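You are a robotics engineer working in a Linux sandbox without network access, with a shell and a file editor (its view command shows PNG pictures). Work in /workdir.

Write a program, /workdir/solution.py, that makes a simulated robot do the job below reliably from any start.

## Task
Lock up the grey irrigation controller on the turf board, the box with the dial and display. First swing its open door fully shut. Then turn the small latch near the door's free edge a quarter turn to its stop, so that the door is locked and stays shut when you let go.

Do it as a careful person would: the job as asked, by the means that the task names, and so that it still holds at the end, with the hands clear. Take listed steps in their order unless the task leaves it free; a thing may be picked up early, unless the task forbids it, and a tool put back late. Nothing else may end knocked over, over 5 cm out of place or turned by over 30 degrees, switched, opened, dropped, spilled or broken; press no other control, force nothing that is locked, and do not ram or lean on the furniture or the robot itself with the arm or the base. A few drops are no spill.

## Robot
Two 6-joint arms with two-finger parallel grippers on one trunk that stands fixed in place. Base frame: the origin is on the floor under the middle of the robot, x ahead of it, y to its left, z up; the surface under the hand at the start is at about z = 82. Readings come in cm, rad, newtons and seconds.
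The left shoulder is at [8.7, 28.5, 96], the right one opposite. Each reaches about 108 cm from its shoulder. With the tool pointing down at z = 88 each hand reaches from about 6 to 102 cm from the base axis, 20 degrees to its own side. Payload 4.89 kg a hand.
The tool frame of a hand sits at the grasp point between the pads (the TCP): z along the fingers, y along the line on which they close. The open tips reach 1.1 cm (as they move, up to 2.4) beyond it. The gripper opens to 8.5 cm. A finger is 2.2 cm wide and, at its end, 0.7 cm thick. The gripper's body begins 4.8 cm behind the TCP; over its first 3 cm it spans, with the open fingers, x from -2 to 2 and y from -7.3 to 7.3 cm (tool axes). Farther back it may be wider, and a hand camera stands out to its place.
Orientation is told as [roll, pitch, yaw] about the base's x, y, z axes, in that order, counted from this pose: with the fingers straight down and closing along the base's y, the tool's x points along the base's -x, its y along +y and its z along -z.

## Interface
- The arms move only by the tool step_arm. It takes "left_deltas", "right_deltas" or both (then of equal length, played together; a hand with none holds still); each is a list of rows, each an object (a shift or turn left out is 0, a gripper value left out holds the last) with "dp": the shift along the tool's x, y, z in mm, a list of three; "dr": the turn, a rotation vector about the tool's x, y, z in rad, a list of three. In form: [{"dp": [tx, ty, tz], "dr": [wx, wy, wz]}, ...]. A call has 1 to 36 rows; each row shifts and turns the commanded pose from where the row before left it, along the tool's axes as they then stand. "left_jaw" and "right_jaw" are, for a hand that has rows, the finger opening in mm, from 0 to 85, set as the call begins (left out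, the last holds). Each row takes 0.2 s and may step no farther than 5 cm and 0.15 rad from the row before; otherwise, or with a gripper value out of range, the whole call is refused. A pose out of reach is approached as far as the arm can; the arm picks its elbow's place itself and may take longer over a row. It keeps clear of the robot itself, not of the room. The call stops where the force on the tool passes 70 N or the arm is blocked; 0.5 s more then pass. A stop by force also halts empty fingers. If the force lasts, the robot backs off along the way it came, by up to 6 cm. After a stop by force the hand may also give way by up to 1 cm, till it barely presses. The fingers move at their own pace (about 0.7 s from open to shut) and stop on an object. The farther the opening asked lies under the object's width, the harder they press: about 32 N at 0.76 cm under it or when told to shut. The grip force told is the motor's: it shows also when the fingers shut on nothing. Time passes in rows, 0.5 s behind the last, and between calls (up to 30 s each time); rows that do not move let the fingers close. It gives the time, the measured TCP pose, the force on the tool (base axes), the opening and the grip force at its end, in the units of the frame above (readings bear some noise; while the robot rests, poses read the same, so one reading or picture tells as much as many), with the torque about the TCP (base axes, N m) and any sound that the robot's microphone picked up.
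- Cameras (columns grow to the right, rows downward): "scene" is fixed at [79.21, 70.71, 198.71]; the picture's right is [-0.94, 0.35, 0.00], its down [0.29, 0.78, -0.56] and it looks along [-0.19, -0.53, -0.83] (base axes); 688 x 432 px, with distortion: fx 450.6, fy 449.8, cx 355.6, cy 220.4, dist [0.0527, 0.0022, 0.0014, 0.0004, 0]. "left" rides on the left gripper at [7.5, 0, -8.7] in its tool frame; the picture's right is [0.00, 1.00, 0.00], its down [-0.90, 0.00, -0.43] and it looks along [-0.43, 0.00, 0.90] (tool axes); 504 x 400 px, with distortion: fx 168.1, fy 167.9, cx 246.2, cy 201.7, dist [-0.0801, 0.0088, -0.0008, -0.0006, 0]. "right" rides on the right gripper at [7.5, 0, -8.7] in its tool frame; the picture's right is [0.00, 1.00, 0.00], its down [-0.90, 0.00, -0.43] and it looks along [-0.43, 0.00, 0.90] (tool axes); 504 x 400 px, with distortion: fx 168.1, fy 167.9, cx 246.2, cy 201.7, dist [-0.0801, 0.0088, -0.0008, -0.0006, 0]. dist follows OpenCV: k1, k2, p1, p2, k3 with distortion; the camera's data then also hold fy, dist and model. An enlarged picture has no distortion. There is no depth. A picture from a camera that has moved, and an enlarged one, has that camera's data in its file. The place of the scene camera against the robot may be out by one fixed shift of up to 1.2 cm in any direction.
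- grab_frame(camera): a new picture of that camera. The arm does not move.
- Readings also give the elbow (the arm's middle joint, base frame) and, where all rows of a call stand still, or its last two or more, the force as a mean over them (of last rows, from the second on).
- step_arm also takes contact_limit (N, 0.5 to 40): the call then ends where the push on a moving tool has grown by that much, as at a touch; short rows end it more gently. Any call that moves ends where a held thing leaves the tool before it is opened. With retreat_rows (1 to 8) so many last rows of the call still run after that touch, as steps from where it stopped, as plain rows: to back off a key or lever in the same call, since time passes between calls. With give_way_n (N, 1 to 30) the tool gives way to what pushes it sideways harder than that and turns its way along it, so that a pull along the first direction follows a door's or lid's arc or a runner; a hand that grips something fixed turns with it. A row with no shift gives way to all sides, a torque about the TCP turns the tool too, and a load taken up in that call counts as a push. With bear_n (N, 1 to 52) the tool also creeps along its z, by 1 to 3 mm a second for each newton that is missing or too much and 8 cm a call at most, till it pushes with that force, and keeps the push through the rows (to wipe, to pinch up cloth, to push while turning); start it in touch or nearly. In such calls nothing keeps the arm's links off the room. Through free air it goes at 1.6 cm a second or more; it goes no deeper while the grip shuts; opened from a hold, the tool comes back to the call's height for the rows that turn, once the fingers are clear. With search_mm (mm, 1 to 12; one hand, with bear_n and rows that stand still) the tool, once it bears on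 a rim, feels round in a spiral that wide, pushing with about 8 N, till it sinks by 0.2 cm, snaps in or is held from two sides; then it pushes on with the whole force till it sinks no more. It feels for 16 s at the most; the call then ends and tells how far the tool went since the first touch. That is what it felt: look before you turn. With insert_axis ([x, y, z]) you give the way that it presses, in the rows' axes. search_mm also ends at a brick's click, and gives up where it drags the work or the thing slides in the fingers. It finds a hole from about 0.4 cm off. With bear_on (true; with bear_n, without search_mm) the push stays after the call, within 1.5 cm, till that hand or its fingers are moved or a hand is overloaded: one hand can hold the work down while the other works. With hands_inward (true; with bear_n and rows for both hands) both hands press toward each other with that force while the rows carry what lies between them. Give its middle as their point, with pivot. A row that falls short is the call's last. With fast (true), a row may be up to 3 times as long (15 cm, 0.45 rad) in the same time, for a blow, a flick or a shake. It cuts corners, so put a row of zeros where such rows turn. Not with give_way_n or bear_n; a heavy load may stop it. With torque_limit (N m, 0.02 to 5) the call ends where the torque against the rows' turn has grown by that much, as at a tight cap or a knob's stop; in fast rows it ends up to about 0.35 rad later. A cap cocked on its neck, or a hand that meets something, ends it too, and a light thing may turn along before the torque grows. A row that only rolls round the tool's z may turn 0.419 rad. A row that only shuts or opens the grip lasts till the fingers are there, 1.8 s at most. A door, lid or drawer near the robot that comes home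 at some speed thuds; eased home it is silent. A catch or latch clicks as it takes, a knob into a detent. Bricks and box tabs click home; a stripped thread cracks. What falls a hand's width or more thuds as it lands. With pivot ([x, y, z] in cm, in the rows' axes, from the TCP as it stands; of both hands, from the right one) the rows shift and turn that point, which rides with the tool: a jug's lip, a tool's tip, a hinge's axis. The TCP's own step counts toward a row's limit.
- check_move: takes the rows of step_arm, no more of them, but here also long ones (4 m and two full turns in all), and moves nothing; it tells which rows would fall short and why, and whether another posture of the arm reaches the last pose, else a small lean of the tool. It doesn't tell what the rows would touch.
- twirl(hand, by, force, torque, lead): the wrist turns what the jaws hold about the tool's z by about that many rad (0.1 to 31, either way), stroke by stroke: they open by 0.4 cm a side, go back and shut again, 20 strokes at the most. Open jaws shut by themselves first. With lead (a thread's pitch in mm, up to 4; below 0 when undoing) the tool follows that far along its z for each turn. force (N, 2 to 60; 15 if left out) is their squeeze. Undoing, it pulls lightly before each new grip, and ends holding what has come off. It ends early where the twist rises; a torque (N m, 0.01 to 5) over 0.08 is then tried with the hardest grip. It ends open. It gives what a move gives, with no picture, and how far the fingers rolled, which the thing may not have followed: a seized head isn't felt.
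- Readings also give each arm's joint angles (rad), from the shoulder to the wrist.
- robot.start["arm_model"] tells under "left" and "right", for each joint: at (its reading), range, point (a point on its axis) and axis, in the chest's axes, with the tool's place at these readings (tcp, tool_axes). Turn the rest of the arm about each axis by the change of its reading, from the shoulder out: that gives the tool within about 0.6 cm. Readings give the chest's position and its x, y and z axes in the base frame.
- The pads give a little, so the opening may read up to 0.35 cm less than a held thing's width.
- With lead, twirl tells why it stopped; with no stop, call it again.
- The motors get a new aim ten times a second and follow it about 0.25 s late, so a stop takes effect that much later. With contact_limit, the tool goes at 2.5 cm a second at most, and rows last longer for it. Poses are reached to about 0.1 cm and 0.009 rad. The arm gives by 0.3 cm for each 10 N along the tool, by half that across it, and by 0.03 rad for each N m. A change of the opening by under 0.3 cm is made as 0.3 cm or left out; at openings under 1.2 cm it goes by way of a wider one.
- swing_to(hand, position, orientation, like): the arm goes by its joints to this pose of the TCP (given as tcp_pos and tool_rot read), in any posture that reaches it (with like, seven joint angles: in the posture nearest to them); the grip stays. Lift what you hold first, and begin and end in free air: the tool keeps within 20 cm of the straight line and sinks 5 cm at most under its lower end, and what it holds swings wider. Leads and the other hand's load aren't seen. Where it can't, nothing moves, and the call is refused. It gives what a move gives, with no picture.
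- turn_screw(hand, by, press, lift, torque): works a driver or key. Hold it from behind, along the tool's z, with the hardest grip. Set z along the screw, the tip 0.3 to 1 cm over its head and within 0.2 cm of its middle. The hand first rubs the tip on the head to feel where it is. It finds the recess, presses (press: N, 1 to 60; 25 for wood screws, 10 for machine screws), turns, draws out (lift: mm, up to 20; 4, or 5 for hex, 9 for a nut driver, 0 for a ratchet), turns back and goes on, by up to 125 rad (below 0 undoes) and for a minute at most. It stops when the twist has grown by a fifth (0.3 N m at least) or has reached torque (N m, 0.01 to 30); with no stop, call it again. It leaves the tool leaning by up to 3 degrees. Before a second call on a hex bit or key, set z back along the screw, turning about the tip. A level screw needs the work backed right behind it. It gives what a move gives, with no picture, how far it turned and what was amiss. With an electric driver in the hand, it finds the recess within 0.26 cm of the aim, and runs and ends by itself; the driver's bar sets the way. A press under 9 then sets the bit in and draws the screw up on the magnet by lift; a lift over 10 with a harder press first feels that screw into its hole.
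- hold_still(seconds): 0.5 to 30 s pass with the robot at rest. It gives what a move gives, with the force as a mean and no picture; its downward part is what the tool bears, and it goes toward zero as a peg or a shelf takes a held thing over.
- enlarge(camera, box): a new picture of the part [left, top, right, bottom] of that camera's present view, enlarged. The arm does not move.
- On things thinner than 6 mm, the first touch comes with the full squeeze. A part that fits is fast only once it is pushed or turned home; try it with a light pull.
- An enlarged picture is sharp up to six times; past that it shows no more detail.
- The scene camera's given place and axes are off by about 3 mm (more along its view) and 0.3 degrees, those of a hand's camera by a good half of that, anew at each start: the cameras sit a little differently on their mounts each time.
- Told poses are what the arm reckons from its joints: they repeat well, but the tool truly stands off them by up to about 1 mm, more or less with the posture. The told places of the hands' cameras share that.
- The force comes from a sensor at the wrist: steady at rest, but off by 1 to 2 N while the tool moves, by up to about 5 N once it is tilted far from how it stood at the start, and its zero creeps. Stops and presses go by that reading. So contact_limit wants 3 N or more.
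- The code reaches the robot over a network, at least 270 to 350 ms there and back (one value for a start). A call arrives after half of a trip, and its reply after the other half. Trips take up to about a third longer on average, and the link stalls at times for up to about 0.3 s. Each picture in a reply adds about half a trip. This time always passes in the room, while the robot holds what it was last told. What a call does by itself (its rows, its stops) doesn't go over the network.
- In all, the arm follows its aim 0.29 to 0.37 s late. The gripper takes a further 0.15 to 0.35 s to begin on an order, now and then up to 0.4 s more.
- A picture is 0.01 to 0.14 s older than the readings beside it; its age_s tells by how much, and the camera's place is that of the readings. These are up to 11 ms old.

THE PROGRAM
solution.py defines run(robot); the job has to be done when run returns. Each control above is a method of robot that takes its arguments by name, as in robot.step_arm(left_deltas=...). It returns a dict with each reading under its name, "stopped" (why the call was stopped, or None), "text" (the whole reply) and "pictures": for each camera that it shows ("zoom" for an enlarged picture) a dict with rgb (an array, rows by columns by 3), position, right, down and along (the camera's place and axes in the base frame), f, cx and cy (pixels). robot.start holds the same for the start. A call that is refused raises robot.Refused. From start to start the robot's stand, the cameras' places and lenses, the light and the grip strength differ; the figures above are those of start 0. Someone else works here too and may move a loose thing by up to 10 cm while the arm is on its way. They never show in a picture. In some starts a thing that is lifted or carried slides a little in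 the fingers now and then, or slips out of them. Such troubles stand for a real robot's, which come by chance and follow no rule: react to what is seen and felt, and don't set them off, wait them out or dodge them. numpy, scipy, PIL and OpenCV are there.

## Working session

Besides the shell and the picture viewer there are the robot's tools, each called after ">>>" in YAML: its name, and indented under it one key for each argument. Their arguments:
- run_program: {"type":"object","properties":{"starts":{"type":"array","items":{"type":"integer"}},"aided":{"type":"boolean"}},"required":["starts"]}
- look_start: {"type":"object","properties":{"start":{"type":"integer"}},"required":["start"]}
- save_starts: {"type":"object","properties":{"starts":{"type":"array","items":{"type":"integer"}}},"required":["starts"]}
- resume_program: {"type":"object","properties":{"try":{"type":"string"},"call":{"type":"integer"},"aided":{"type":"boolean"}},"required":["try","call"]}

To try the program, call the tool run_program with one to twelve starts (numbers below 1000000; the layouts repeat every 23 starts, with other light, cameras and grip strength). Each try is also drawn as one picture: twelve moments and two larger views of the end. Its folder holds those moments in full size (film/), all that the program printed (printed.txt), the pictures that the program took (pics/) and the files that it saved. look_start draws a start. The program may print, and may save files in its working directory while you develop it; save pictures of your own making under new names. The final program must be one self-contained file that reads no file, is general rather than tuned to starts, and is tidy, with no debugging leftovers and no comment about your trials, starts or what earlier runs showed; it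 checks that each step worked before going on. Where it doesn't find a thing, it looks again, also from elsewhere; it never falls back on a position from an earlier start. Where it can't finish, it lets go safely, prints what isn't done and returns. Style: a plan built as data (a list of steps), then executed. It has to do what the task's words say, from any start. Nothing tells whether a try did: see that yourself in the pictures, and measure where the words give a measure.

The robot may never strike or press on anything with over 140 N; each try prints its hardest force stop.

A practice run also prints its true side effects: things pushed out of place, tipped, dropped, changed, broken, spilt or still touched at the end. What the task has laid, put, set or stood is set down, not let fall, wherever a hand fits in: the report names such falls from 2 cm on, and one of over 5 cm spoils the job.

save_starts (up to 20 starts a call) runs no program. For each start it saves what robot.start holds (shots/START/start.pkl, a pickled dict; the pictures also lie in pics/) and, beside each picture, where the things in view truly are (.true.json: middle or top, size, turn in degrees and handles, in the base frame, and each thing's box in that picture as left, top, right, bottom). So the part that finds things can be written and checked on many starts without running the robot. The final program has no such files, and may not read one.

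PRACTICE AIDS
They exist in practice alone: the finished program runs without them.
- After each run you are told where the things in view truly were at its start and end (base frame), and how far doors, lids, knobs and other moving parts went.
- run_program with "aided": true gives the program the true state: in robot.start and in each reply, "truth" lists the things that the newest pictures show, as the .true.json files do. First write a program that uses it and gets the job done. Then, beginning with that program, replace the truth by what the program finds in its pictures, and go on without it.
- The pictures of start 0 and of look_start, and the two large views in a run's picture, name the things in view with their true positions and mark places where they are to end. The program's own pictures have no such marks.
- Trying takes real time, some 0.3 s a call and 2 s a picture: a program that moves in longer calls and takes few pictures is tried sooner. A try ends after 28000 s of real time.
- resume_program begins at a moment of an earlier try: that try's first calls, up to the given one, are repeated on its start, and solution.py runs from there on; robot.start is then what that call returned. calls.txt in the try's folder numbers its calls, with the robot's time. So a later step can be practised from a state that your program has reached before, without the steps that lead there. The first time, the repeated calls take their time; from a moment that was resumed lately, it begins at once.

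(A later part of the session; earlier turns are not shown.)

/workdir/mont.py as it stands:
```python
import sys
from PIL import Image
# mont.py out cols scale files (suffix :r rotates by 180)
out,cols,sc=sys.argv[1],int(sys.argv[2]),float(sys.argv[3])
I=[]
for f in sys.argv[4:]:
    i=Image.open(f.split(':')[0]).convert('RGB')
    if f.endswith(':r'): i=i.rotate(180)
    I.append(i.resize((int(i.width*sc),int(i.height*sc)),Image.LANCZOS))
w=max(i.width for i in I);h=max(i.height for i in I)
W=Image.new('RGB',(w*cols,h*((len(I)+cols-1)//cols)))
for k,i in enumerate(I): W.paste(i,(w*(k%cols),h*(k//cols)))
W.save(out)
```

View /workdir/pics/a.png

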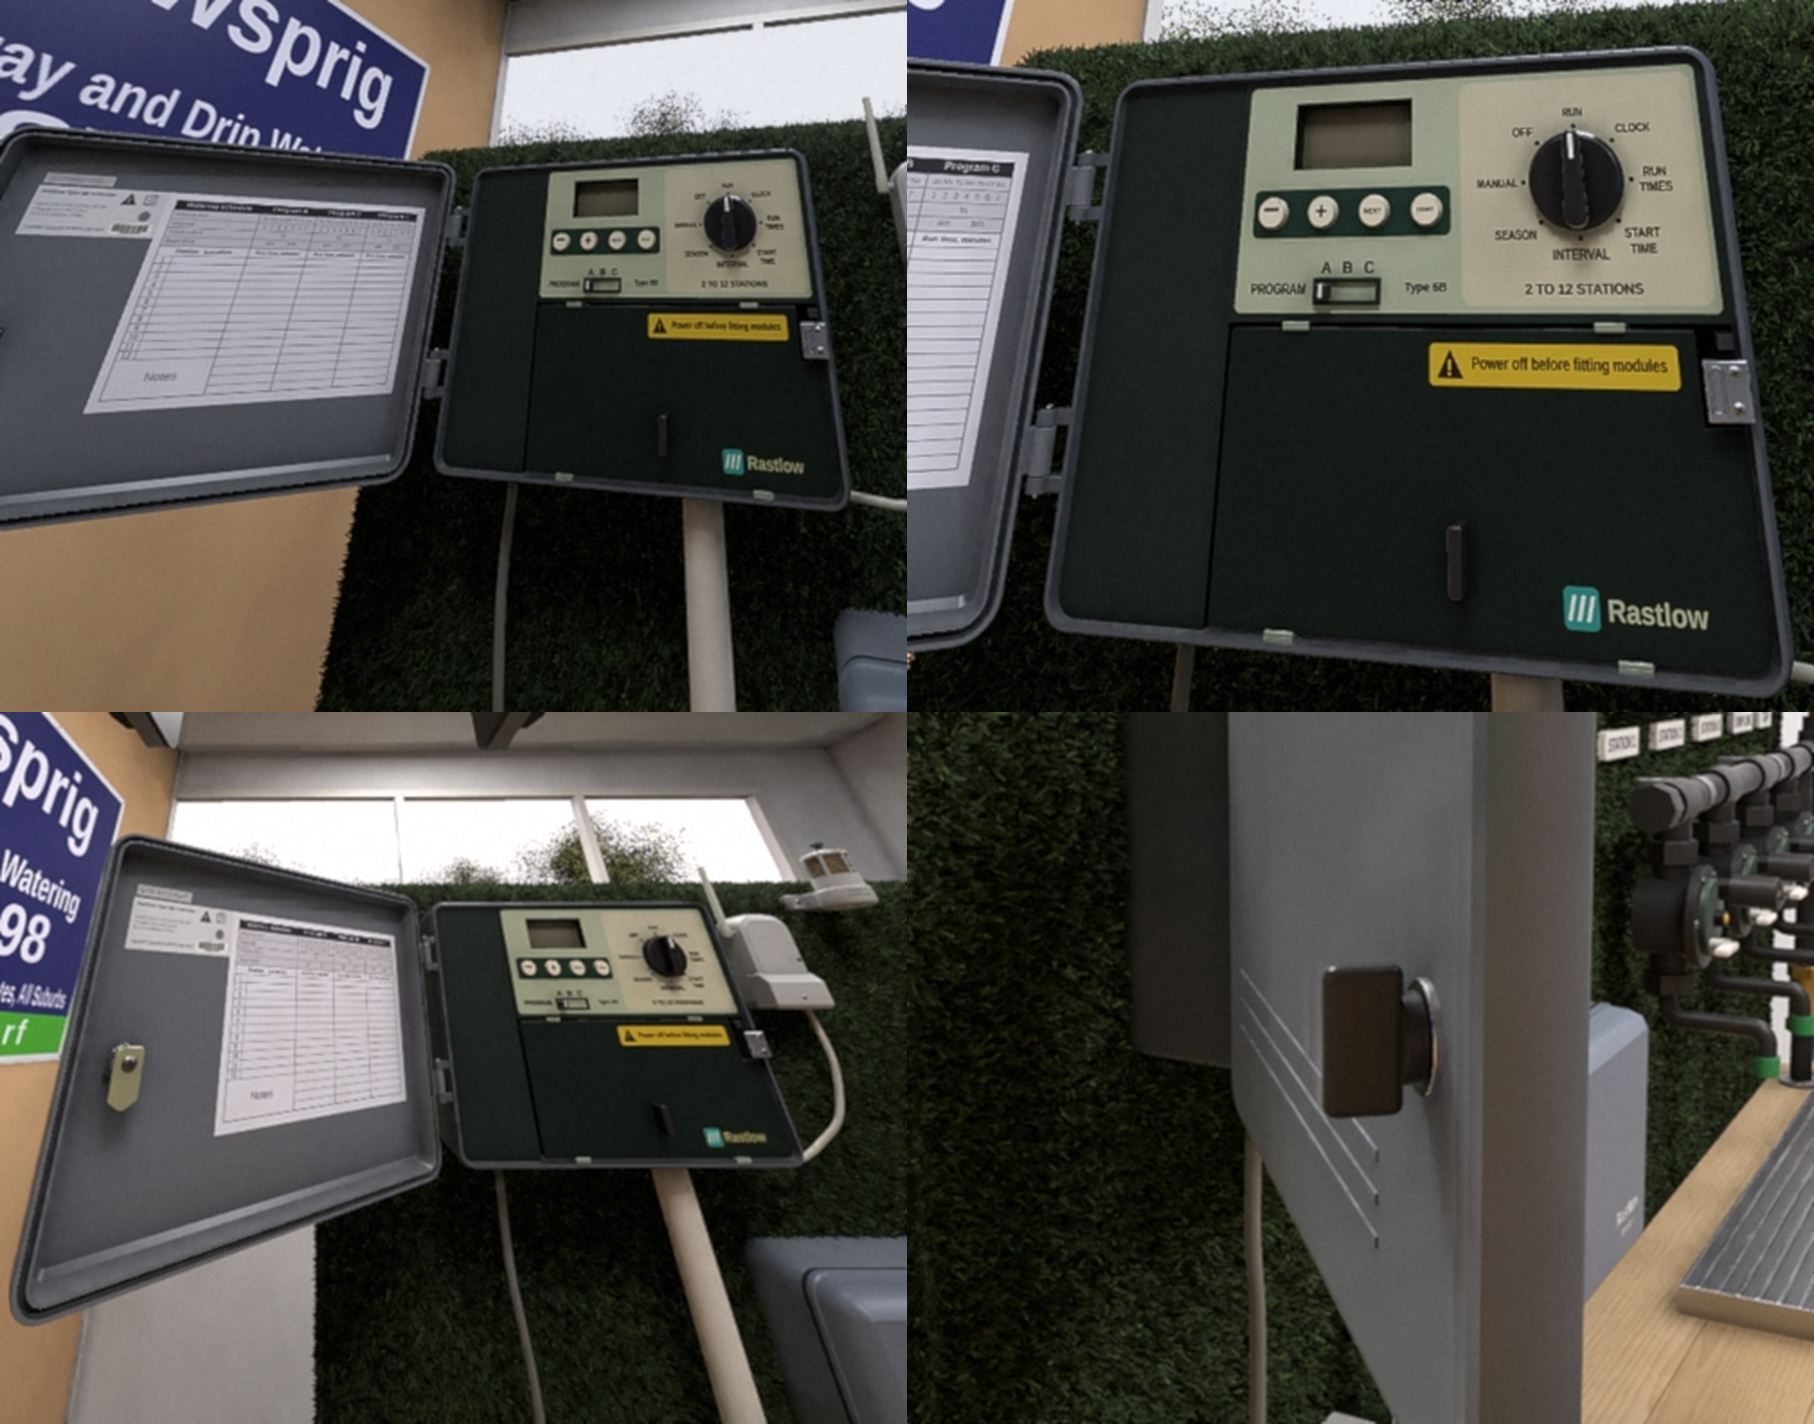

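View /workdir/pics/b.png

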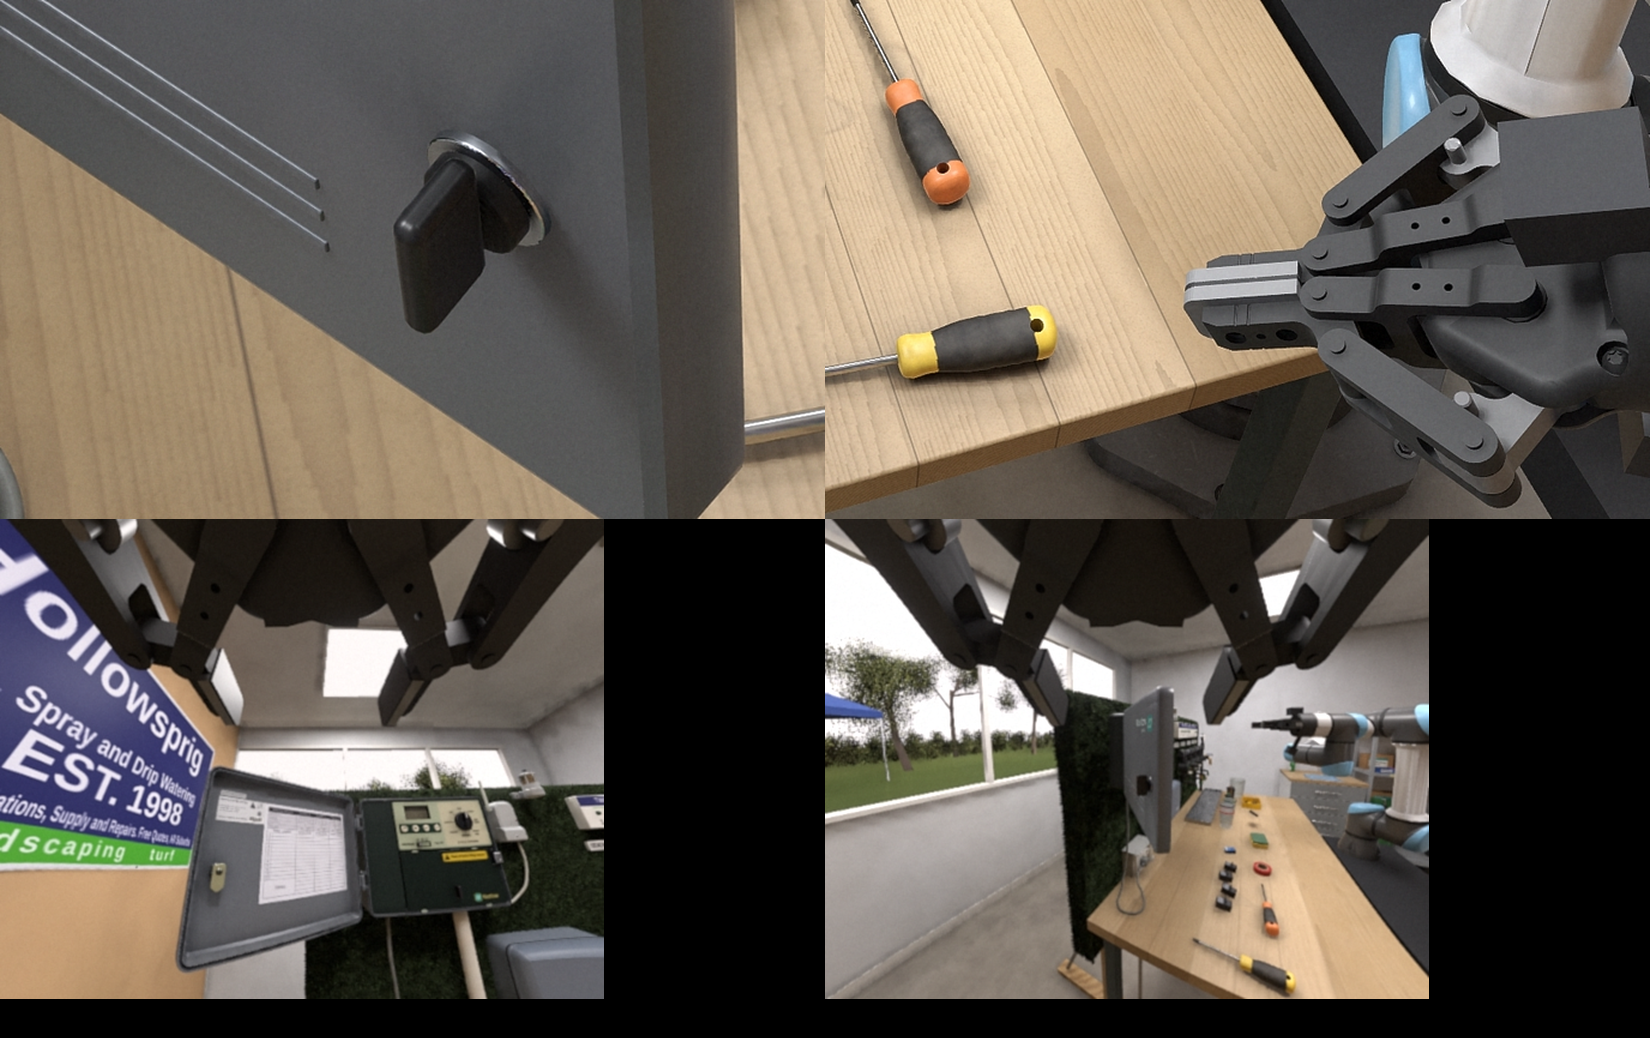

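```bash
cd /workdir; cat > dev_head.py <<'E'
import numpy as np
from scipy.spatial.transform import Rotation as Ro
np.set_printoptions(precision=2,suppress=True,linewidth=200)
D=np.diag([-1.,1,-1])
def rot(rpy): return Ro.from_euler('xyz',rpy).as_matrix()@D
def aim(yaw,dip,roll=0):
    return Ro.from_euler('z',yaw,degrees=True).as_matrix()@Ro.from_euler('y',dip-90,degrees=True).as_matrix()@D@Ro.from_euler('z',roll,degrees=True).as_matrix()
class B:
    def __init__(s,robot): s.r=robot; s.S=robot.start
    def pose(s,h): return np.array(s.S[h+'_tcp_pos']),rot(s.S[h+'_tool_rot'])
    def show(s,h,tag=''):
        S=s.S
        extra=[l for l in S['text'].split('\n') if not l.startswith(('left','right','chest','t:'))]
        print(tag,'t',S['t'],S[h+'_tcp_pos'],'F',S[h+'_ft_force'],'M',S[h+'_moment'],'gap',S[h+'_finger_gap'],S[h+'_grasp_force'],'q',S[h+'_joint angles'],S['stopped'],extra)
    def path(s,h,poses,step=3,turn=0.12,tag='',**k):
        a,b=s.pose(h);rows=[]
        for p,R in poses:
            rv=Ro.from_matrix(b.T@R).as_rotvec();d=np.array(p)-a
            n=int(max(np.linalg.norm(d)/step,np.linalg.norm(rv)/turn))+1
            for i in range(n):
                rows.append({'dp':(b.T@d*10/n).tolist(),'dr':(rv/n).tolist()});b=b@Ro.from_rotvec(rv/n).as_matrix()
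            a=np.array(p,float)
        for i in range(0,len(rows),36):
            s.S=s.r.step_arm(**{h+'_deltas':rows[i:i+36]},**k);s.show(h,tag)
            if s.S['stopped']: break
    def go(s,h,p,R,**k): s.path(h,[(p,R)],**k)
    def truth(s,c='scene'):
        r=s.r.grab_frame(camera=c);T={t['name']:t for t in r['truth']}
        print('   truth',{n:T[n]['now'] for n in ('controller door','door latch') if n in T});return T
    def zoom(s,c,P,w):
        r=s.r.grab_frame(camera=c);p=r['pictures'][c];d=np.array(P)-p['position']
        u=p['cx']+p['f']*(d@p['right'])/(d@p['along']);v=p['cy']+p['f']*(d@p['down'])/(d@p['along'])
        H,W=p['rgb'].shape[:2];h=w*H/W
        u=np.clip(u,w/2,W-w/2);v=np.clip(v,h/2,H-h/2)
        return s.r.enlarge(camera=c,box=[int(u-w/2),int(v-h/2),int(u+w/2),int(v+h/2)])
def dp(H,a,r,n,z):
    u=np.array([-np.sin(np.radians(a)),-np.cos(np.radians(a)),0]);N=np.array([u[1],-u[0],0])
    return np.array(H)+r*u+n*N+[0,0,z]
E
cat dev_head.py - > solution.py <<'E'
def run(robot):
    b=B(robot);T=b.truth();H=T['controller door']['pivot'];a0=T['controller door']['now']
    def tool(a): return aim(np.interp(a,[0,145],[0,-70]),np.interp(a,[0,145],[0,30]))
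    def at(a,r,n,z=-7.5):
        R=tool(a);return dp(H,a,r,n,z)-2.0*R[:,2],R
    b.go('right',(45,-15,136),aim(25,0))
    b.path('left',[at(a0,42,0),at(a0,38,6.5),at(a0,27.5,6.5)],left_jaw=0)
    b.truth();b.zoom('scene',dp(H,a0,30,4,-5),250)
    b.path('left',[at(a0,27.5,3)],step=.3,contact_limit=5,tag='touch');b.truth()
    a=a0
    while a>15:
        b.path('left',[at(x,27.5,3) for x in np.linspace(a,a-13,8)[1:]],contact_limit=30,tag='%.0f'%(a-13));a-=13
        b.truth()
    for n in range(8):
        a-=2
        b.path('left',[at(a,27.5,3)],step=.2,contact_limit=15,tag='%.0f'%a);b.truth()
        if b.S['stopped']:break
    b.S=robot.hold_still(seconds=1);b.show('left');b.zoom('right',dp(H,0,27,2,0),120)
    p,R=b.pose('left')
    for d in (.2,.4,.6,1,2,4,8):
        b.go('left',p-[d,0,0],R,step=.3);b.truth()
    b.S=robot.hold_still(seconds=3);b.truth();b.zoom('right',dp(H,0,27,2,0),120)
E
```

```text
(no output)
```

>>> run_program:
  starts: [1]
  aided: true

```text
start 1: the program ran to its end; ended at 99 s after 63 calls; force stops 0; side effects: none; picture: runs/004_start1/film.png
truly, at the start (base frame, cm): controller door middle [79.1, 38.6, 127.7], turned to 140.3 degrees (shut 0.0, open 165.0); door latch middle [71.8, 48.4, 125.8], turned to 0.0 degrees (shut 90.0, open 0.0)
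truly, at the end (base frame, cm): controller door middle [86.1, 10.9, 127.7], turned to -0.0 degrees (shut 0.0, open 165.0); door latch middle [85.4, -1.4, 125.8], turned to 0.0 degrees (shut 90.0, open 0.0); terminal cover middle [87.4, 7.0, 122.4], turned -90.0 degrees; controller dial middle [87.4, 2.0, 133.4], turned to 0.0 degrees (shut 0.0, open 315.0); sensor cord middle [93.1, -11.3, 119.7]; drip timer door middle [87.9, -13.6, 100.7], turned to 0.0 degrees (shut 0.0, open 115.0); rain bypass switch middle [93.9, -17.5, 133.8], slid to -0.0 (shut 0.0, open 1.3); receiver antenna middle [93.4, -10.5, 139.9], turned to 0.0 degrees (shut 0.0, open 90.0); rain sensor test pin middle [91.4, -24.0, 146.5], slid to -0.0 (shut 0.0, open 0.4); controller plug middle [89.4, 14.4, 87.6], turned -90.0 degrees; station module middle [60.6, -2.0, 83.7], turned -93.0 degrees; station module middle [61.8, 4.4, 83.7], turned -76.0 degrees; power cord middle [89.7, 23.5, 91.7]; station module middle [60.3, 11.0, 83.7], turned -96.0 degrees; station one bleed lever middle [85.6, -40.8, 110.6], turned to 0.0 degrees (shut 0.0, open 90.0); block battery middle [61.6, -14.9, 82.8], turned -70.0 degrees
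truly, parts that move: controller door turns from 0 (shut) to 165 (open) degrees: 140.3 at the start, -0 to 140.3 on the way, -0 at the end; door latch turns from 90 (shut) to 0 (open) degrees: 0 at the start, 0 to 0 on the way, 0 at the end; minus button slides from 0 (shut) to 2 (open) mm: -0 at the start, -0 to -0 on the way, -0 at the end; plus button slides from 0 (shut) to 2 (open) mm: -0 at the start, -0 to -0 on the way, -0 at the end; next button slides from 0 (shut) to 2 (open) mm: -0 at the start, -0 to -0 on the way, -0 at the end; controller start button slides from 0 (shut) to 2 (open) mm: -0 at the start, -0 to -0 on the way, -0 at the end; controller dial turns from 0 (shut) to 315 (open) degrees: 0 at the start, 0 to 0 on the way, 0 at the end; drip timer door turns from 0 (shut) to 115 (open) degrees: 0 at the start, 0 to 0 on the way, 0 at the end
0}
0 t 68.1 [82.48, -1.42, 120.54] F [-0.6, -1.3, -0.1] M [0.04, -0.07, 0.13] gap 0.0 27.2 q [0.494, 0.799, 0.0, 1.169, 3.543, 2.061, 0.002] None []
   truth {'controller door': 1.3, 'door latch': 0.0}
-2 t 70.6 [83.11, -1.53, 120.52] F [-9.2, 2.3, 0.0] M [0.06, 0.03, 0.2] gap 0.0 23.9 q [0.494, 0.817, 0.0, 1.136, 3.524, 2.073, 0.002] None []
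   truth {'controller door': -0.0, 'door latch': 0.0}
-4 t 73.0 [83.09, -1.57, 120.42] F [-4.6, -0.7, 0.4] M [0.06, -0.01, 0.17] gap 0.0 24.2 q [0.494, 0.817, 0.0, 1.138, 3.524, 2.073, 0.003] stopped in row 5 (left hand): the force on the tool changed by as much as was asked; the commanded pose now lies on the row's line, as far along as the tool got ["stopped in row 5 (left hand): the force on the tool changed by as much as was asked; the commanded pose now lies on the row's line, as far along as the tool got"]
   truth {'controller door': -0.0, 'door latch': 0.0}
 t 75.3 [83.09, -1.56, 120.42] F [-4.4, -0.2, 0.1] M [0.04, -0.02, 0.22] gap 0.0 24.1 q [0.492, 0.813, 0.0, 1.143, 3.526, 2.063, 0.003] None []
 t 77.6 [83.02, -1.52, 120.43] F [-0.9, -1.1, -0.3] M [0.03, -0.09, 0.12] gap 0.0 27.2 q [0.492, 0.812, 0.0, 1.148, 3.529, 2.061, 0.003] None []
   truth {'controller door': -0.0, 'door latch': 0.0}
 t 79.4 [82.66, -1.62, 120.43] F [-0.4, -1.3, 0.1] M [0.04, -0.04, 0.15] gap 0.0 27.3 q [0.496, 0.805, 0.0, 1.159, 3.533, 2.065, 0.003] None []
   truth {'controller door': -0.0, 'door latch': 0.0}
 t 81.2 [82.5, -1.54, 120.44] F [-0.8, -1.6, -0.4] M [0.06, -0.12, 0.2] gap 0.0 27.3 q [0.496, 0.801, 0.0, 1.166, 3.536, 2.066, 0.003] None []
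   truth {'controller door': -0.0, 'door latch': 0.0}
 t 83.0 [82.13, -1.54, 120.39] F [-1.0, -1.1, 0.0] M [0.04, -0.05, 0.12] gap 0.0 26.7 q [0.499, 0.796, 0.0, 1.178, 3.543, 2.068, 0.003] None []
   truth {'controller door': -0.0, 'door latch': 0.0}
 t 85.3 [81.08, -1.6, 120.49] F [-0.4, -0.9, -0.2] M [0.06, -0.06, 0.1] gap 0.0 27.0 q [0.51, 0.778, 0.0, 1.206, 3.553, 2.087, 0.003] None []
   truth {'controller door': -0.0, 'door latch': 0.0}
 t 88.2 [79.12, -1.57, 120.41] F [-0.1, -1.3, -0.2] M [0.06, -0.07, 0.15] gap 0.0 27.0 q [0.52, 0.742, 0.0, 1.276, 3.587, 2.089, 0.002] None []
   truth {'controller door': -0.0, 'door latch': 0.0}
 t 92.5 [75.06, -1.54, 120.45] F [-0.3, -1.2, -0.5] M [0.06, -0.12, 0.14] gap 0.0 27.3 q [0.553, 0.675, 0.0, 1.393, 3.639, 2.122, 0.002] None []
   truth {'controller door': -0.0, 'door latch': 0.0}
   truth {'controller door': -0.0, 'door latch': 0.0}
```

```bash
cd /workdir; cut -c1-230 runs/004_start1/printed.txt | head -45; ls runs/004_start1/pics | grep zoom.png; python mont.py pics/a.png 3 1 runs/004_start1/pics/*zoom.png
```

```text
   truth {'controller door': 140.3, 'door latch': 0.0}
 t 4.1 [44.95, -15.03, 136.08] F [-1.2, -1.6, 0.3] M [-0.03, 0.05, 0.08] gap 8.51 0.0 q [0.18, -0.452, 0.0, 2.234, 3.351, 1.314, 0.003] None []
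 t 9.5 [74.31, 53.01, 121.38] F [2.5, 0.3, 1.5] M [0.21, 0.22, -0.32] gap 0.0 26.8 q [-0.668, 0.447, 0.0, 1.038, 1.018, 0.576, -2.107] None []
   truth {'controller door': 140.3, 'door latch': 0.0}
touch t 14.4 [71.67, 50.73, 121.45] F [2.1, 0.0, 1.5] M [0.25, 0.22, -0.25] gap 0.0 27.1 q [-0.667, 0.351, 0.0, 1.178, 1.075, 0.571, -2.103] None []
   truth {'controller door': 140.2, 'door latch': 0.0}
127 t 18.5 [66.66, 46.56, 121.43] F [2.4, -0.1, 1.5] M [0.23, 0.21, -0.26] gap 0.0 26.9 q [-0.682, 0.127, 0.0, 1.51, 1.288, 0.494, -1.958] None []
   truth {'controller door': 127.3, 'door latch': 0.0}
114 t 22.6 [62.77, 41.61, 121.3] F [2.2, -0.1, 1.2] M [0.19, 0.18, -0.23] gap 0.0 26.7 q [-0.67, -0.068, 0.0, 1.791, 1.573, 0.415, -1.733] None []
   truth {'controller door': 114.6, 'door latch': 0.0}
101 t 26.6 [59.99, 35.74, 121.22] F [1.8, -0.2, 1.5] M [0.24, 0.21, -0.15] gap 0.0 27.1 q [-0.606, -0.215, 0.0, 2.059, 2.136, 0.382, -1.258] None []
   truth {'controller door': 101.6, 'door latch': 0.0}
88 t 30.9 [58.61, 29.41, 121.16] F [1.3, -1.0, 1.8] M [0.27, 0.19, -0.02] gap 0.0 26.7 q [-0.466, -0.223, 0.0, 2.215, 2.813, 0.478, -0.689] None []
   truth {'controller door': 88.5, 'door latch': 0.0}
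75 t 34.9 [58.71, 23.07, 121.03] F [1.3, -0.5, 1.1] M [0.17, 0.13, -0.07] gap 0.0 26.6 q [-0.253, -0.152, 0.0, 2.243, 3.239, 0.724, -0.325] None []
   truth {'controller door': 75.7, 'door latch': 0.0}
62 t 39.0 [60.12, 16.87, 120.93] F [1.0, -0.7, 1.0] M [0.15, 0.1, -0.01] gap 0.0 27.3 q [-0.002, -0.035, 0.0, 2.196, 3.473, 1.063, -0.127] None []
   truth {'controller door': 62.8, 'door latch': 0.0}
49 t 43.1 [63.02, 11.21, 120.83] F [0.7, -0.6, 0.8] M [0.11, 0.07, 0.03] gap 0.0 26.9 q [0.209, 0.12, 0.0, 2.07, 3.574, 1.368, -0.04] None []
   truth {'controller door': 49.8, 'door latch': 0.0}
36 t 47.2 [67.05, 6.2, 120.84] F [0.4, -0.9, 0.6] M [0.1, 0.04, 0.08] gap 0.0 26.8 q [0.358, 0.297, 0.0, 1.888, 3.625, 1.621, 0.009] None []
   truth {'controller door': 36.8, 'door latch': 0.0}
23 t 51.3 [72.04, 2.33, 120.65] F [-0.2, -1.4, 0.3] M [0.07, -0.01, 0.17] gap 0.0 27.1 q [0.445, 0.475, 0.0, 1.663, 3.622, 1.822, 0.024] None []
   truth {'controller door': 24.0, 'door latch': 0.0}
10 t 55.3 [77.66, -0.36, 120.58] F [-0.4, -1.5, 0.1] M [0.05, -0.04, 0.19] gap 0.0 27.1 q [0.483, 0.654, 0.0, 1.405, 3.594, 1.965, 0.016] None []
   truth {'controller door': 11.3, 'door latch': 0.0}
8 t 58.0 [78.71, -0.61, 120.56] F [-0.4, -1.0, -0.2] M [0.05, -0.09, 0.12] gap 0.0 27.2 q [0.489, 0.682, 0.0, 1.354, 3.573, 1.995, 0.017] None []
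   truth {'controller door': 9.1, 'door latch': 0.0}
6 t 60.5 [79.63, -0.95, 120.58] F [-0.6, -1.1, 0.1] M [0.04, -0.03, 0.13] gap 0.0 27.2 q [0.49, 0.71, 0.0, 1.311, 3.571, 2.005, 0.005] None []
   truth {'controller door': 7.2, 'door latch': 0.0}
4 t 63.0 [80.58, -1.14, 120.48] F [-0.7, -1.3, -0.3] M [0.04, -0.1, 0.14] gap 0.0 26.8 q [0.492, 0.738, 0.0, 1.267, 3.552, 2.026, 0.007] None []
   truth {'controller door': 5.2, 'door latch': 0.0}
2 t 65.5 [81.44, -1.34, 120.51] F [-0.7, -1.2, 0.2] M [0.03, -0.04, 0.15] gap 0.0 27.0 q [0.494, 0.768, 0.0, 1.22, 3.552, 2.044, 0.003] None []
   truth {'controller door': 3.4, 'door latch': 0.0}
0 t 68.1 [82.48, -1.42, 120.54] F [-0.6, -1.3, -0.1] M [0.04, -0.07, 0.13] gap 0.0 27.2 q [0.494, 0.799, 0.0, 1.169, 3.543, 2.061, 0.002] None []
   truth {'controller door': 1.3, 'door latch': 0.0}
-2 t 70.6 [83.11, -1.53, 120.52] F [-9.2, 2.3, 0.0] M [0.06, 0.03, 0.2] gap 0.0 23.9 q [0.494, 0.817, 0.0, 1.136, 3.524, 2.073, 0.002] None []
   truth {'controller door': -0.0, 'door latch': 0.0}
-4 t 73.0 [83.09, -1.57, 120.42] F [-4.6, -0.7, 0.4] M [0.06, -0.01, 0.17] gap 0.0 24.2 q [0.494, 0.817, 0.0, 1.138, 3.524, 2.073, 0.003] stopped in row 5 (left hand): the force on the tool changed by as much as was asked; the com
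   truth {'controller door': -0.0, 'door latch': 0.0}
 t 75.3 [83.09, -1.56, 120.42] F [-4.4, -0.2, 0.1] M [0.04, -0.02, 0.22] gap 0.0 24.1 q [0.492, 0.813, 0.0, 1.143, 3.526, 2.063, 0.003] None []
 t 77.6 [83.02, -1.52, 120.43] F [-0.9, -1.1, -0.3] M [0.03, -0.09, 0.12] gap 0.0 27.2 q [0.492, 0.812, 0.0, 1.148, 3.529, 2.061, 0.003] None []
   truth {'controller door': -0.0, 'door latch': 0.0}
 t 79.4 [82.66, -1.62, 120.43] F [-0.4, -1.3, 0.1] M [0.04, -0.04, 0.15] gap 0.0 27.3 q [0.496, 0.805, 0.0, 1.159, 3.533, 2.065, 0.003] None []
   truth {'controller door': -0.0, 'door latch': 0.0}
007_zoom.png
046_zoom.png
064_zoom.png
```

View /workdir/runs/004_start1/film.png

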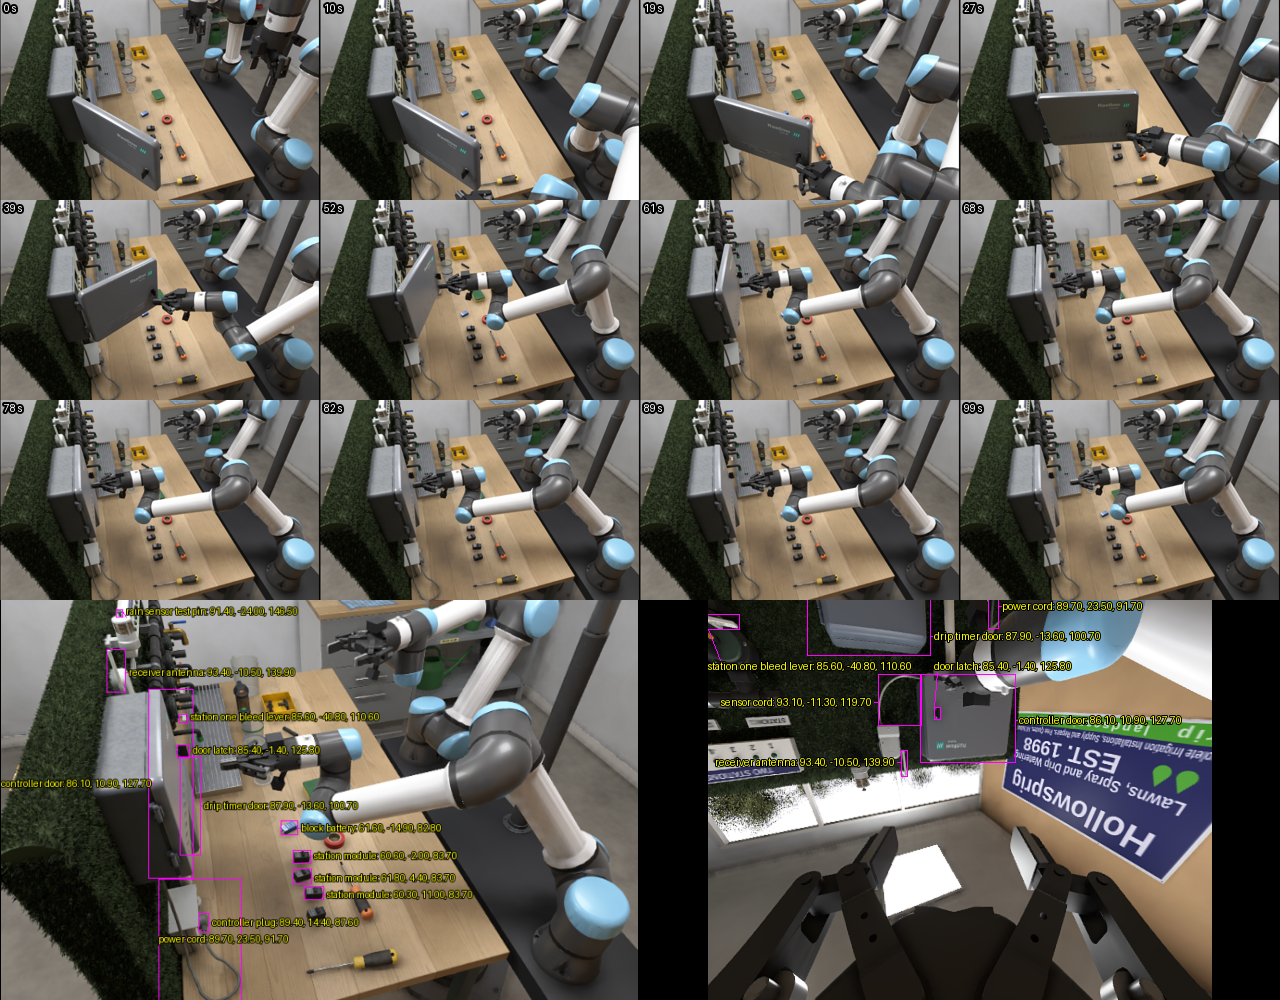

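View /workdir/pics/a.png

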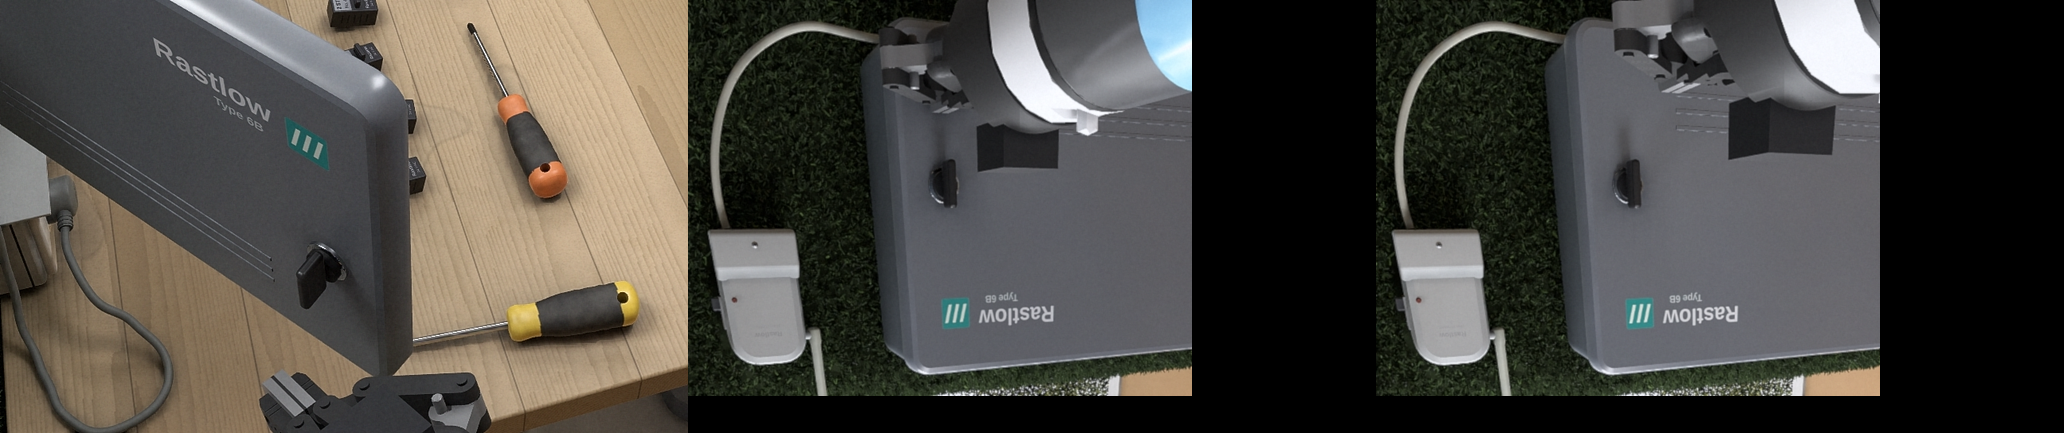

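```bash
cd /workdir; cat dev_head.py - > solution.py <<'E'
def run(robot):
    b=B(robot);b.S=robot.hold_still(seconds=.5);T=b.truth();H=T['controller door']['pivot'];print(T['door latch'],T['controller door'])
    L=np.array(T['door latch']['pivot']);face=85.4
    b.go('left',(72,L[1],L[2]+7.5),aim(0,0),left_jaw=85);b.zoom('left',L,84);b.zoom('left',L+[0,5,2],240)
    b.go('left',(74,L[1]+8,L[2]+7.5),aim(0,0));b.zoom('left',L,84)
    b.go('left',(78,L[1],L[2]),aim(0,0),left_jaw=26);b.zoom('left',L,120)
    b.go('left',(face-2.4-.75,L[1],L[2]),aim(0,0),step=.3,contact_limit=5);b.zoom('left',L,120);b.zoom('scene',L,115);b.truth()
    b.S=robot.step_arm(left_deltas=[{}]*5,left_jaw=0);b.show('left');print(b.S['text']);b.zoom('left',L,120);b.zoom('scene',L,115);b.truth()
    for i in range(12):
        b.S=robot.step_arm(left_deltas=[{'dr':[0,0,-.03]}]*(10 if i<4 else 3),torque_limit=.4);b.show('left');b.truth()
        if b.S['stopped']:break
    b.S=robot.hold_still(seconds=1);b.show('left')
    b.S=robot.step_arm(left_deltas=[{}]*5,left_jaw=26);b.show('left');b.truth()
    p,R=b.pose('left');b.go('left',p-[6,0,0],R,step=1);b.truth();b.zoom('left',L,120)
    b.go('left',(72,L[1],L[2]+7.5),aim(0,0),left_jaw=85);b.zoom('left',L,84);b.truth()
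E
```

```text
(no output)
```

>>> resume_program:
  try: "runs/004_start1"
  call: 63
  aided: true

```text
start 1: the program ran to its end; ended at 161 s after 54 calls; force stops 0; side effects: none; picture: runs/005_start1/film.png
truly, at the start (base frame, cm): controller door middle [79.1, 38.6, 127.7], turned to 140.3 degrees (shut 0.0, open 165.0); door latch middle [71.8, 48.4, 125.8], turned to 0.0 degrees (shut 90.0, open 0.0)
truly, at the end (base frame, cm): controller door middle [86.1, 10.9, 127.7], turned to 0.0 degrees (shut 0.0, open 165.0); door latch middle [85.4, -1.4, 125.8], turned to 90.0 degrees (shut 90.0, open 0.0); receiver antenna middle [93.4, -10.5, 139.9], turned to 0.0 degrees (shut 0.0, open 90.0); sensor cord middle [93.1, -11.3, 119.7]; rain sensor test pin middle [91.4, -24.0, 146.5], slid to -0.0 (shut 0.0, open 0.4); drip timer door middle [87.9, -13.6, 100.7], turned to 0.0 degrees (shut 0.0, open 115.0)
truly, parts that move: controller door turns from 0 (shut) to 165 (open) degrees: 140.3 at the start, -0 to 140.3 on the way, 0 at the end; door latch turns from 90 (shut) to 0 (open) degrees: 0 at the start, 0 to 90 on the way, 90 at the end; minus button slides from 0 (shut) to 2 (open) mm: -0 at the start, -0 to -0 on the way, -0 at the end; plus button slides from 0 (shut) to 2 (open) mm: -0 at the start, -0 to -0 on the way, -0 at the end; next button slides from 0 (shut) to 2 (open) mm: -0 at the start, -0 to -0 on the way, -0 at the end; controller start button slides from 0 (shut) to 2 (open) mm: -0 at the start, -0 to -0 on the way, -0 at the end; controller dial turns from 0 (shut) to 315 (open) degrees: 0 at the start, 0 to 0 on the way, 0 at the end; drip timer door turns from 0 (shut) to 115 (open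) degrees: 0 at the start, 0 to 0 on the way, 0 at the end
, 0.08, 0.15] gap 0.59 33.5 q [0.494, 0.749, 0.0, 1.114, 3.431, 2.061, 0.597] None []
   truth {'controller door': 0.0, 'door latch': 34.1}
 t 132.3 [82.37, -1.42, 125.84] F [-0.4, -0.9, -0.1] M [0.13, -0.06, 0.06] gap 0.59 33.3 q [0.494, 0.749, 0.0, 1.114, 3.431, 2.063, 0.892] None []
   truth {'controller door': 0.0, 'door latch': 51.0}
 t 135.8 [82.36, -1.42, 125.84] F [-0.7, -1.4, -0.1] M [0.17, -0.05, 0.16] gap 0.59 33.9 q [0.494, 0.749, 0.0, 1.114, 3.433, 2.063, 1.192] None []
   truth {'controller door': 0.0, 'door latch': 68.2}
 t 137.8 [82.37, -1.42, 125.84] F [-0.6, -1.2, -0.2] M [0.15, -0.05, 0.13] gap 0.59 33.5 q [0.494, 0.749, 0.0, 1.114, 3.433, 2.063, 1.285] None []
   truth {'controller door': 0.0, 'door latch': 73.5}
 t 140.0 [82.36, -1.42, 125.84] F [-1.2, -1.4, 0.1] M [0.16, 0.01, 0.23] gap 0.59 33.6 q [0.494, 0.749, 0.0, 1.114, 3.433, 2.063, 1.37] None []
   truth {'controller door': 0.0, 'door latch': 78.5}
 t 142.1 [82.37, -1.42, 125.83] F [-0.6, -1.0, 0.0] M [0.15, 0.03, 0.08] gap 0.59 33.6 q [0.494, 0.749, 0.0, 1.114, 3.435, 2.063, 1.463] None []
   truth {'controller door': 0.0, 'door latch': 83.8}
 t 144.2 [82.37, -1.42, 125.84] F [-1.1, -1.3, 0.1] M [0.15, -0.01, 0.15] gap 0.59 33.6 q [0.494, 0.749, 0.0, 1.114, 3.431, 2.063, 1.553] None []
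   truth {'controller door': 0.0, 'door latch': 89.0}
 t 146.2 [82.37, -1.42, 125.83] F [-0.7, -1.3, -0.4] M [0.18, -0.11, 0.14] gap 0.59 33.5 q [0.494, 0.749, 0.0, 1.114, 3.433, 2.063, 1.574] stopped in row 3 (left hand): the torque grew by the amount asked; the commanded pose is now the measured one ['stopped in row 3 (left hand): the torque grew by the amount asked; the commanded pose is now the measured one']
   truth {'controller door': 0.0, 'door latch': 90.0}
 t 148.7 [82.37, -1.42, 125.83] F [-1.0, -1.3, -0.4] M [0.18, -0.11, 0.16] gap 0.59 33.1 q [0.494, 0.749, 0.0, 1.114, 3.433, 2.063, 1.574] None []
 t 151.0 [82.37, -1.42, 125.83] F [-0.9, -1.4, -0.3] M [0.04, -0.1, 0.16] gap 2.61 0.1 q [0.494, 0.749, 0.0, 1.114, 3.433, 2.063, 1.574] None []
   truth {'controller door': 0.0, 'door latch': 90.0}
 t 153.8 [76.37, -1.41, 125.9] F [-0.1, -1.2, -0.3] M [0.07, -0.08, 0.13] gap 2.61 0.0 q [0.541, 0.639, 0.0, 1.302, 3.513, 2.108, 1.573] None []
   truth {'controller door': 0.0, 'door latch': 90.0}
 t 159.1 [71.99, -1.4, 133.29] F [-0.4, -1.0, -0.5] M [0.06, -0.11, 0.12] gap 8.51 0.0 q [0.581, 0.51, 0.0, 1.311, 3.388, 2.154, 0.003] None []
   truth {'controller door': 0.0, 'door latch': 90.0}
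```

```bash
cd /workdir; cut -c1-430 runs/005_start1/printed.txt | head -40; ls runs/005_start1/pics | grep zoom.png; python mont.py pics/a.png 3 1 runs/005_start1/pics/*zoom.png
```

```text
   truth {'controller door': -0.0, 'door latch': 0.0}
{'name': 'door latch', 'centre': [85.4, -1.4, 125.8], 'handles': [[84.2, -1.4, 125.8]], 'moves': 'turns', 'axis': [-1.0, 0.0, 0.0], 'pivot': [85.6, -1.4, 125.8], 'now': 0.0, 'shut_open': [90.0, 0.0]} {'name': 'controller door', 'centre': [86.1, 10.9, 127.7], 'handles': [[86.5, -4.5, 121.0]], 'moves': 'turns', 'axis': [0.0, 0.0, -1.0], 'pivot': [87.6, 26.0, 128.0], 'now': -0.0, 'shut_open': [0.0, 165.0]}
 t 102.5 [72.04, -1.4, 133.23] F [-0.7, -1.2, -0.7] M [0.04, -0.15, 0.14] gap 8.51 0.0 q [0.579, 0.511, 0.0, 1.312, 3.393, 2.15, 0.002] None []
 t 106.2 [73.99, 6.61, 133.39] F [-0.1, -1.3, -0.2] M [0.06, -0.07, 0.16] gap 8.51 0.1 q [0.438, 0.417, 0.0, 1.452, 3.442, 2.007, 0.0] None []
 t 109.1 [77.96, -1.35, 125.68] F [-0.5, -1.4, -0.2] M [0.05, -0.08, 0.16] gap 2.64 0.0 q [0.531, 0.67, 0.0, 1.251, 3.491, 2.112, 0.002] None []
 t 114.3 [82.4, -1.39, 125.82] F [-0.9, -1.6, -0.6] M [0.04, -0.13, 0.21] gap 2.64 0.0 q [0.496, 0.749, 0.0, 1.112, 3.426, 2.066, 0.002] None []
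   truth {'controller door': -0.0, 'door latch': 0.0}
 t 119.6 [82.37, -1.43, 125.85] F [-1.0, -2.6, -0.2] M [0.06, -0.23, 0.14] gap 0.59 32.9 q [0.496, 0.749, 0.0, 1.112, 3.428, 2.066, 0.002] None []
t: 119.6
left_tcp_pos: [82.37, -1.43, 125.85]
left_tool_rot: [0.184, -1.567, -0.183]
left_ft_force: [-1.0, -2.6, -0.2]
left_mean force: [-0.95, -2.24, -0.16]
left_moment: [0.06, -0.23, 0.14]
left_finger_gap: 0.59
left_grasp_force: 32.9
left_joint angles: [0.496, 0.749, 0.0, 1.112, 3.428, 2.066, 0.002]
left_elbow: [31.1, 27.6, 127.11]
right_tcp_pos: [45.02, -14.99, 136.03]
right_tool_rot: [1.266, -1.567, -0.829]
right_ft_force: [-1.4, -1.5, -0.7]
right_mean force: [-1.5, -1.41, -0.67]
right_moment: [0.03, -0.09, 0.06]
right_finger_gap: 8.51
right_grasp_force: 0.0
right_joint angles: [0.182, -0.45, 0.0, 2.232, 3.351, 1.316, 0.003]
right_elbow: [-12.3, -44.72, 134.31]
left joints allow a turn about the tool's z of: [2.967, -2.967]
chest position: [0.01, 0.01, 96.02]
chest axes: [[1.0, 0.0, 0.0], [0.0, 1.0, 0.0001], [0.0, -0.0001, 1.0]]
   truth {'controller door': 0.0, 'door latch': -0.0}
 t 125.4 [82.37, -1.42, 125.84] F [-0.7, -1.4, 0.0] M [0.14, 0.03, 0.13] gap 0.59 32.9 q [0.494, 0.749, 0.0, 1.114, 3.43, 2.063, 0.295] None []
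   truth {'controller door': 0.0, 'door latch': 16.8}
 t 128.8 [82.37, -1.42, 125.84] F [-1.1, -1.5, 0.2] M [0.15, 0.08, 0.15] gap 0.59 33.5 q [0.494, 0.749, 0.0, 1.114, 3.431, 2.061, 0.597] None []
   truth {'controller door': 0.0, 'door latch': 34.1}
 t 132.3 [82.37, -1.42, 125.84] F [-0.4, -0.9, -0.1] M [0.13, -0.06, 0.06] gap 0.59 33.3 q [0.494, 0.749, 0.0, 1.114, 3.431, 2.063, 0.892] None []
   truth {'controller door': 0.0, 'door latch': 51.0}
 t 135.8 [82.36, -1.42, 125.84] F [-0.7, -1.4, -0.1] M [0.17, -0.05, 0.16] gap 0.59 33.9 q [0.494, 0.749, 0.0, 1.114, 3.433, 2.063, 1.192] None []
   truth {'controller door': 0.0, 'door latch': 68.2}
 t 137.8 [82.37, -1.42, 125.84] F [-0.6, -1.2, -0.2] M [0.15, -0.05, 0.13] gap 0.59 33.5 q [0.494, 0.749, 0.0, 1.114, 3.433, 2.063, 1.285] None []
078_zoom.png
083_zoom.png
085_zoom.png
089_zoom.png
092_zoom.png
096_zoom.png
098_zoom.png
102_zoom.png
104_zoom.png
130_zoom.png
133_zoom.png
```

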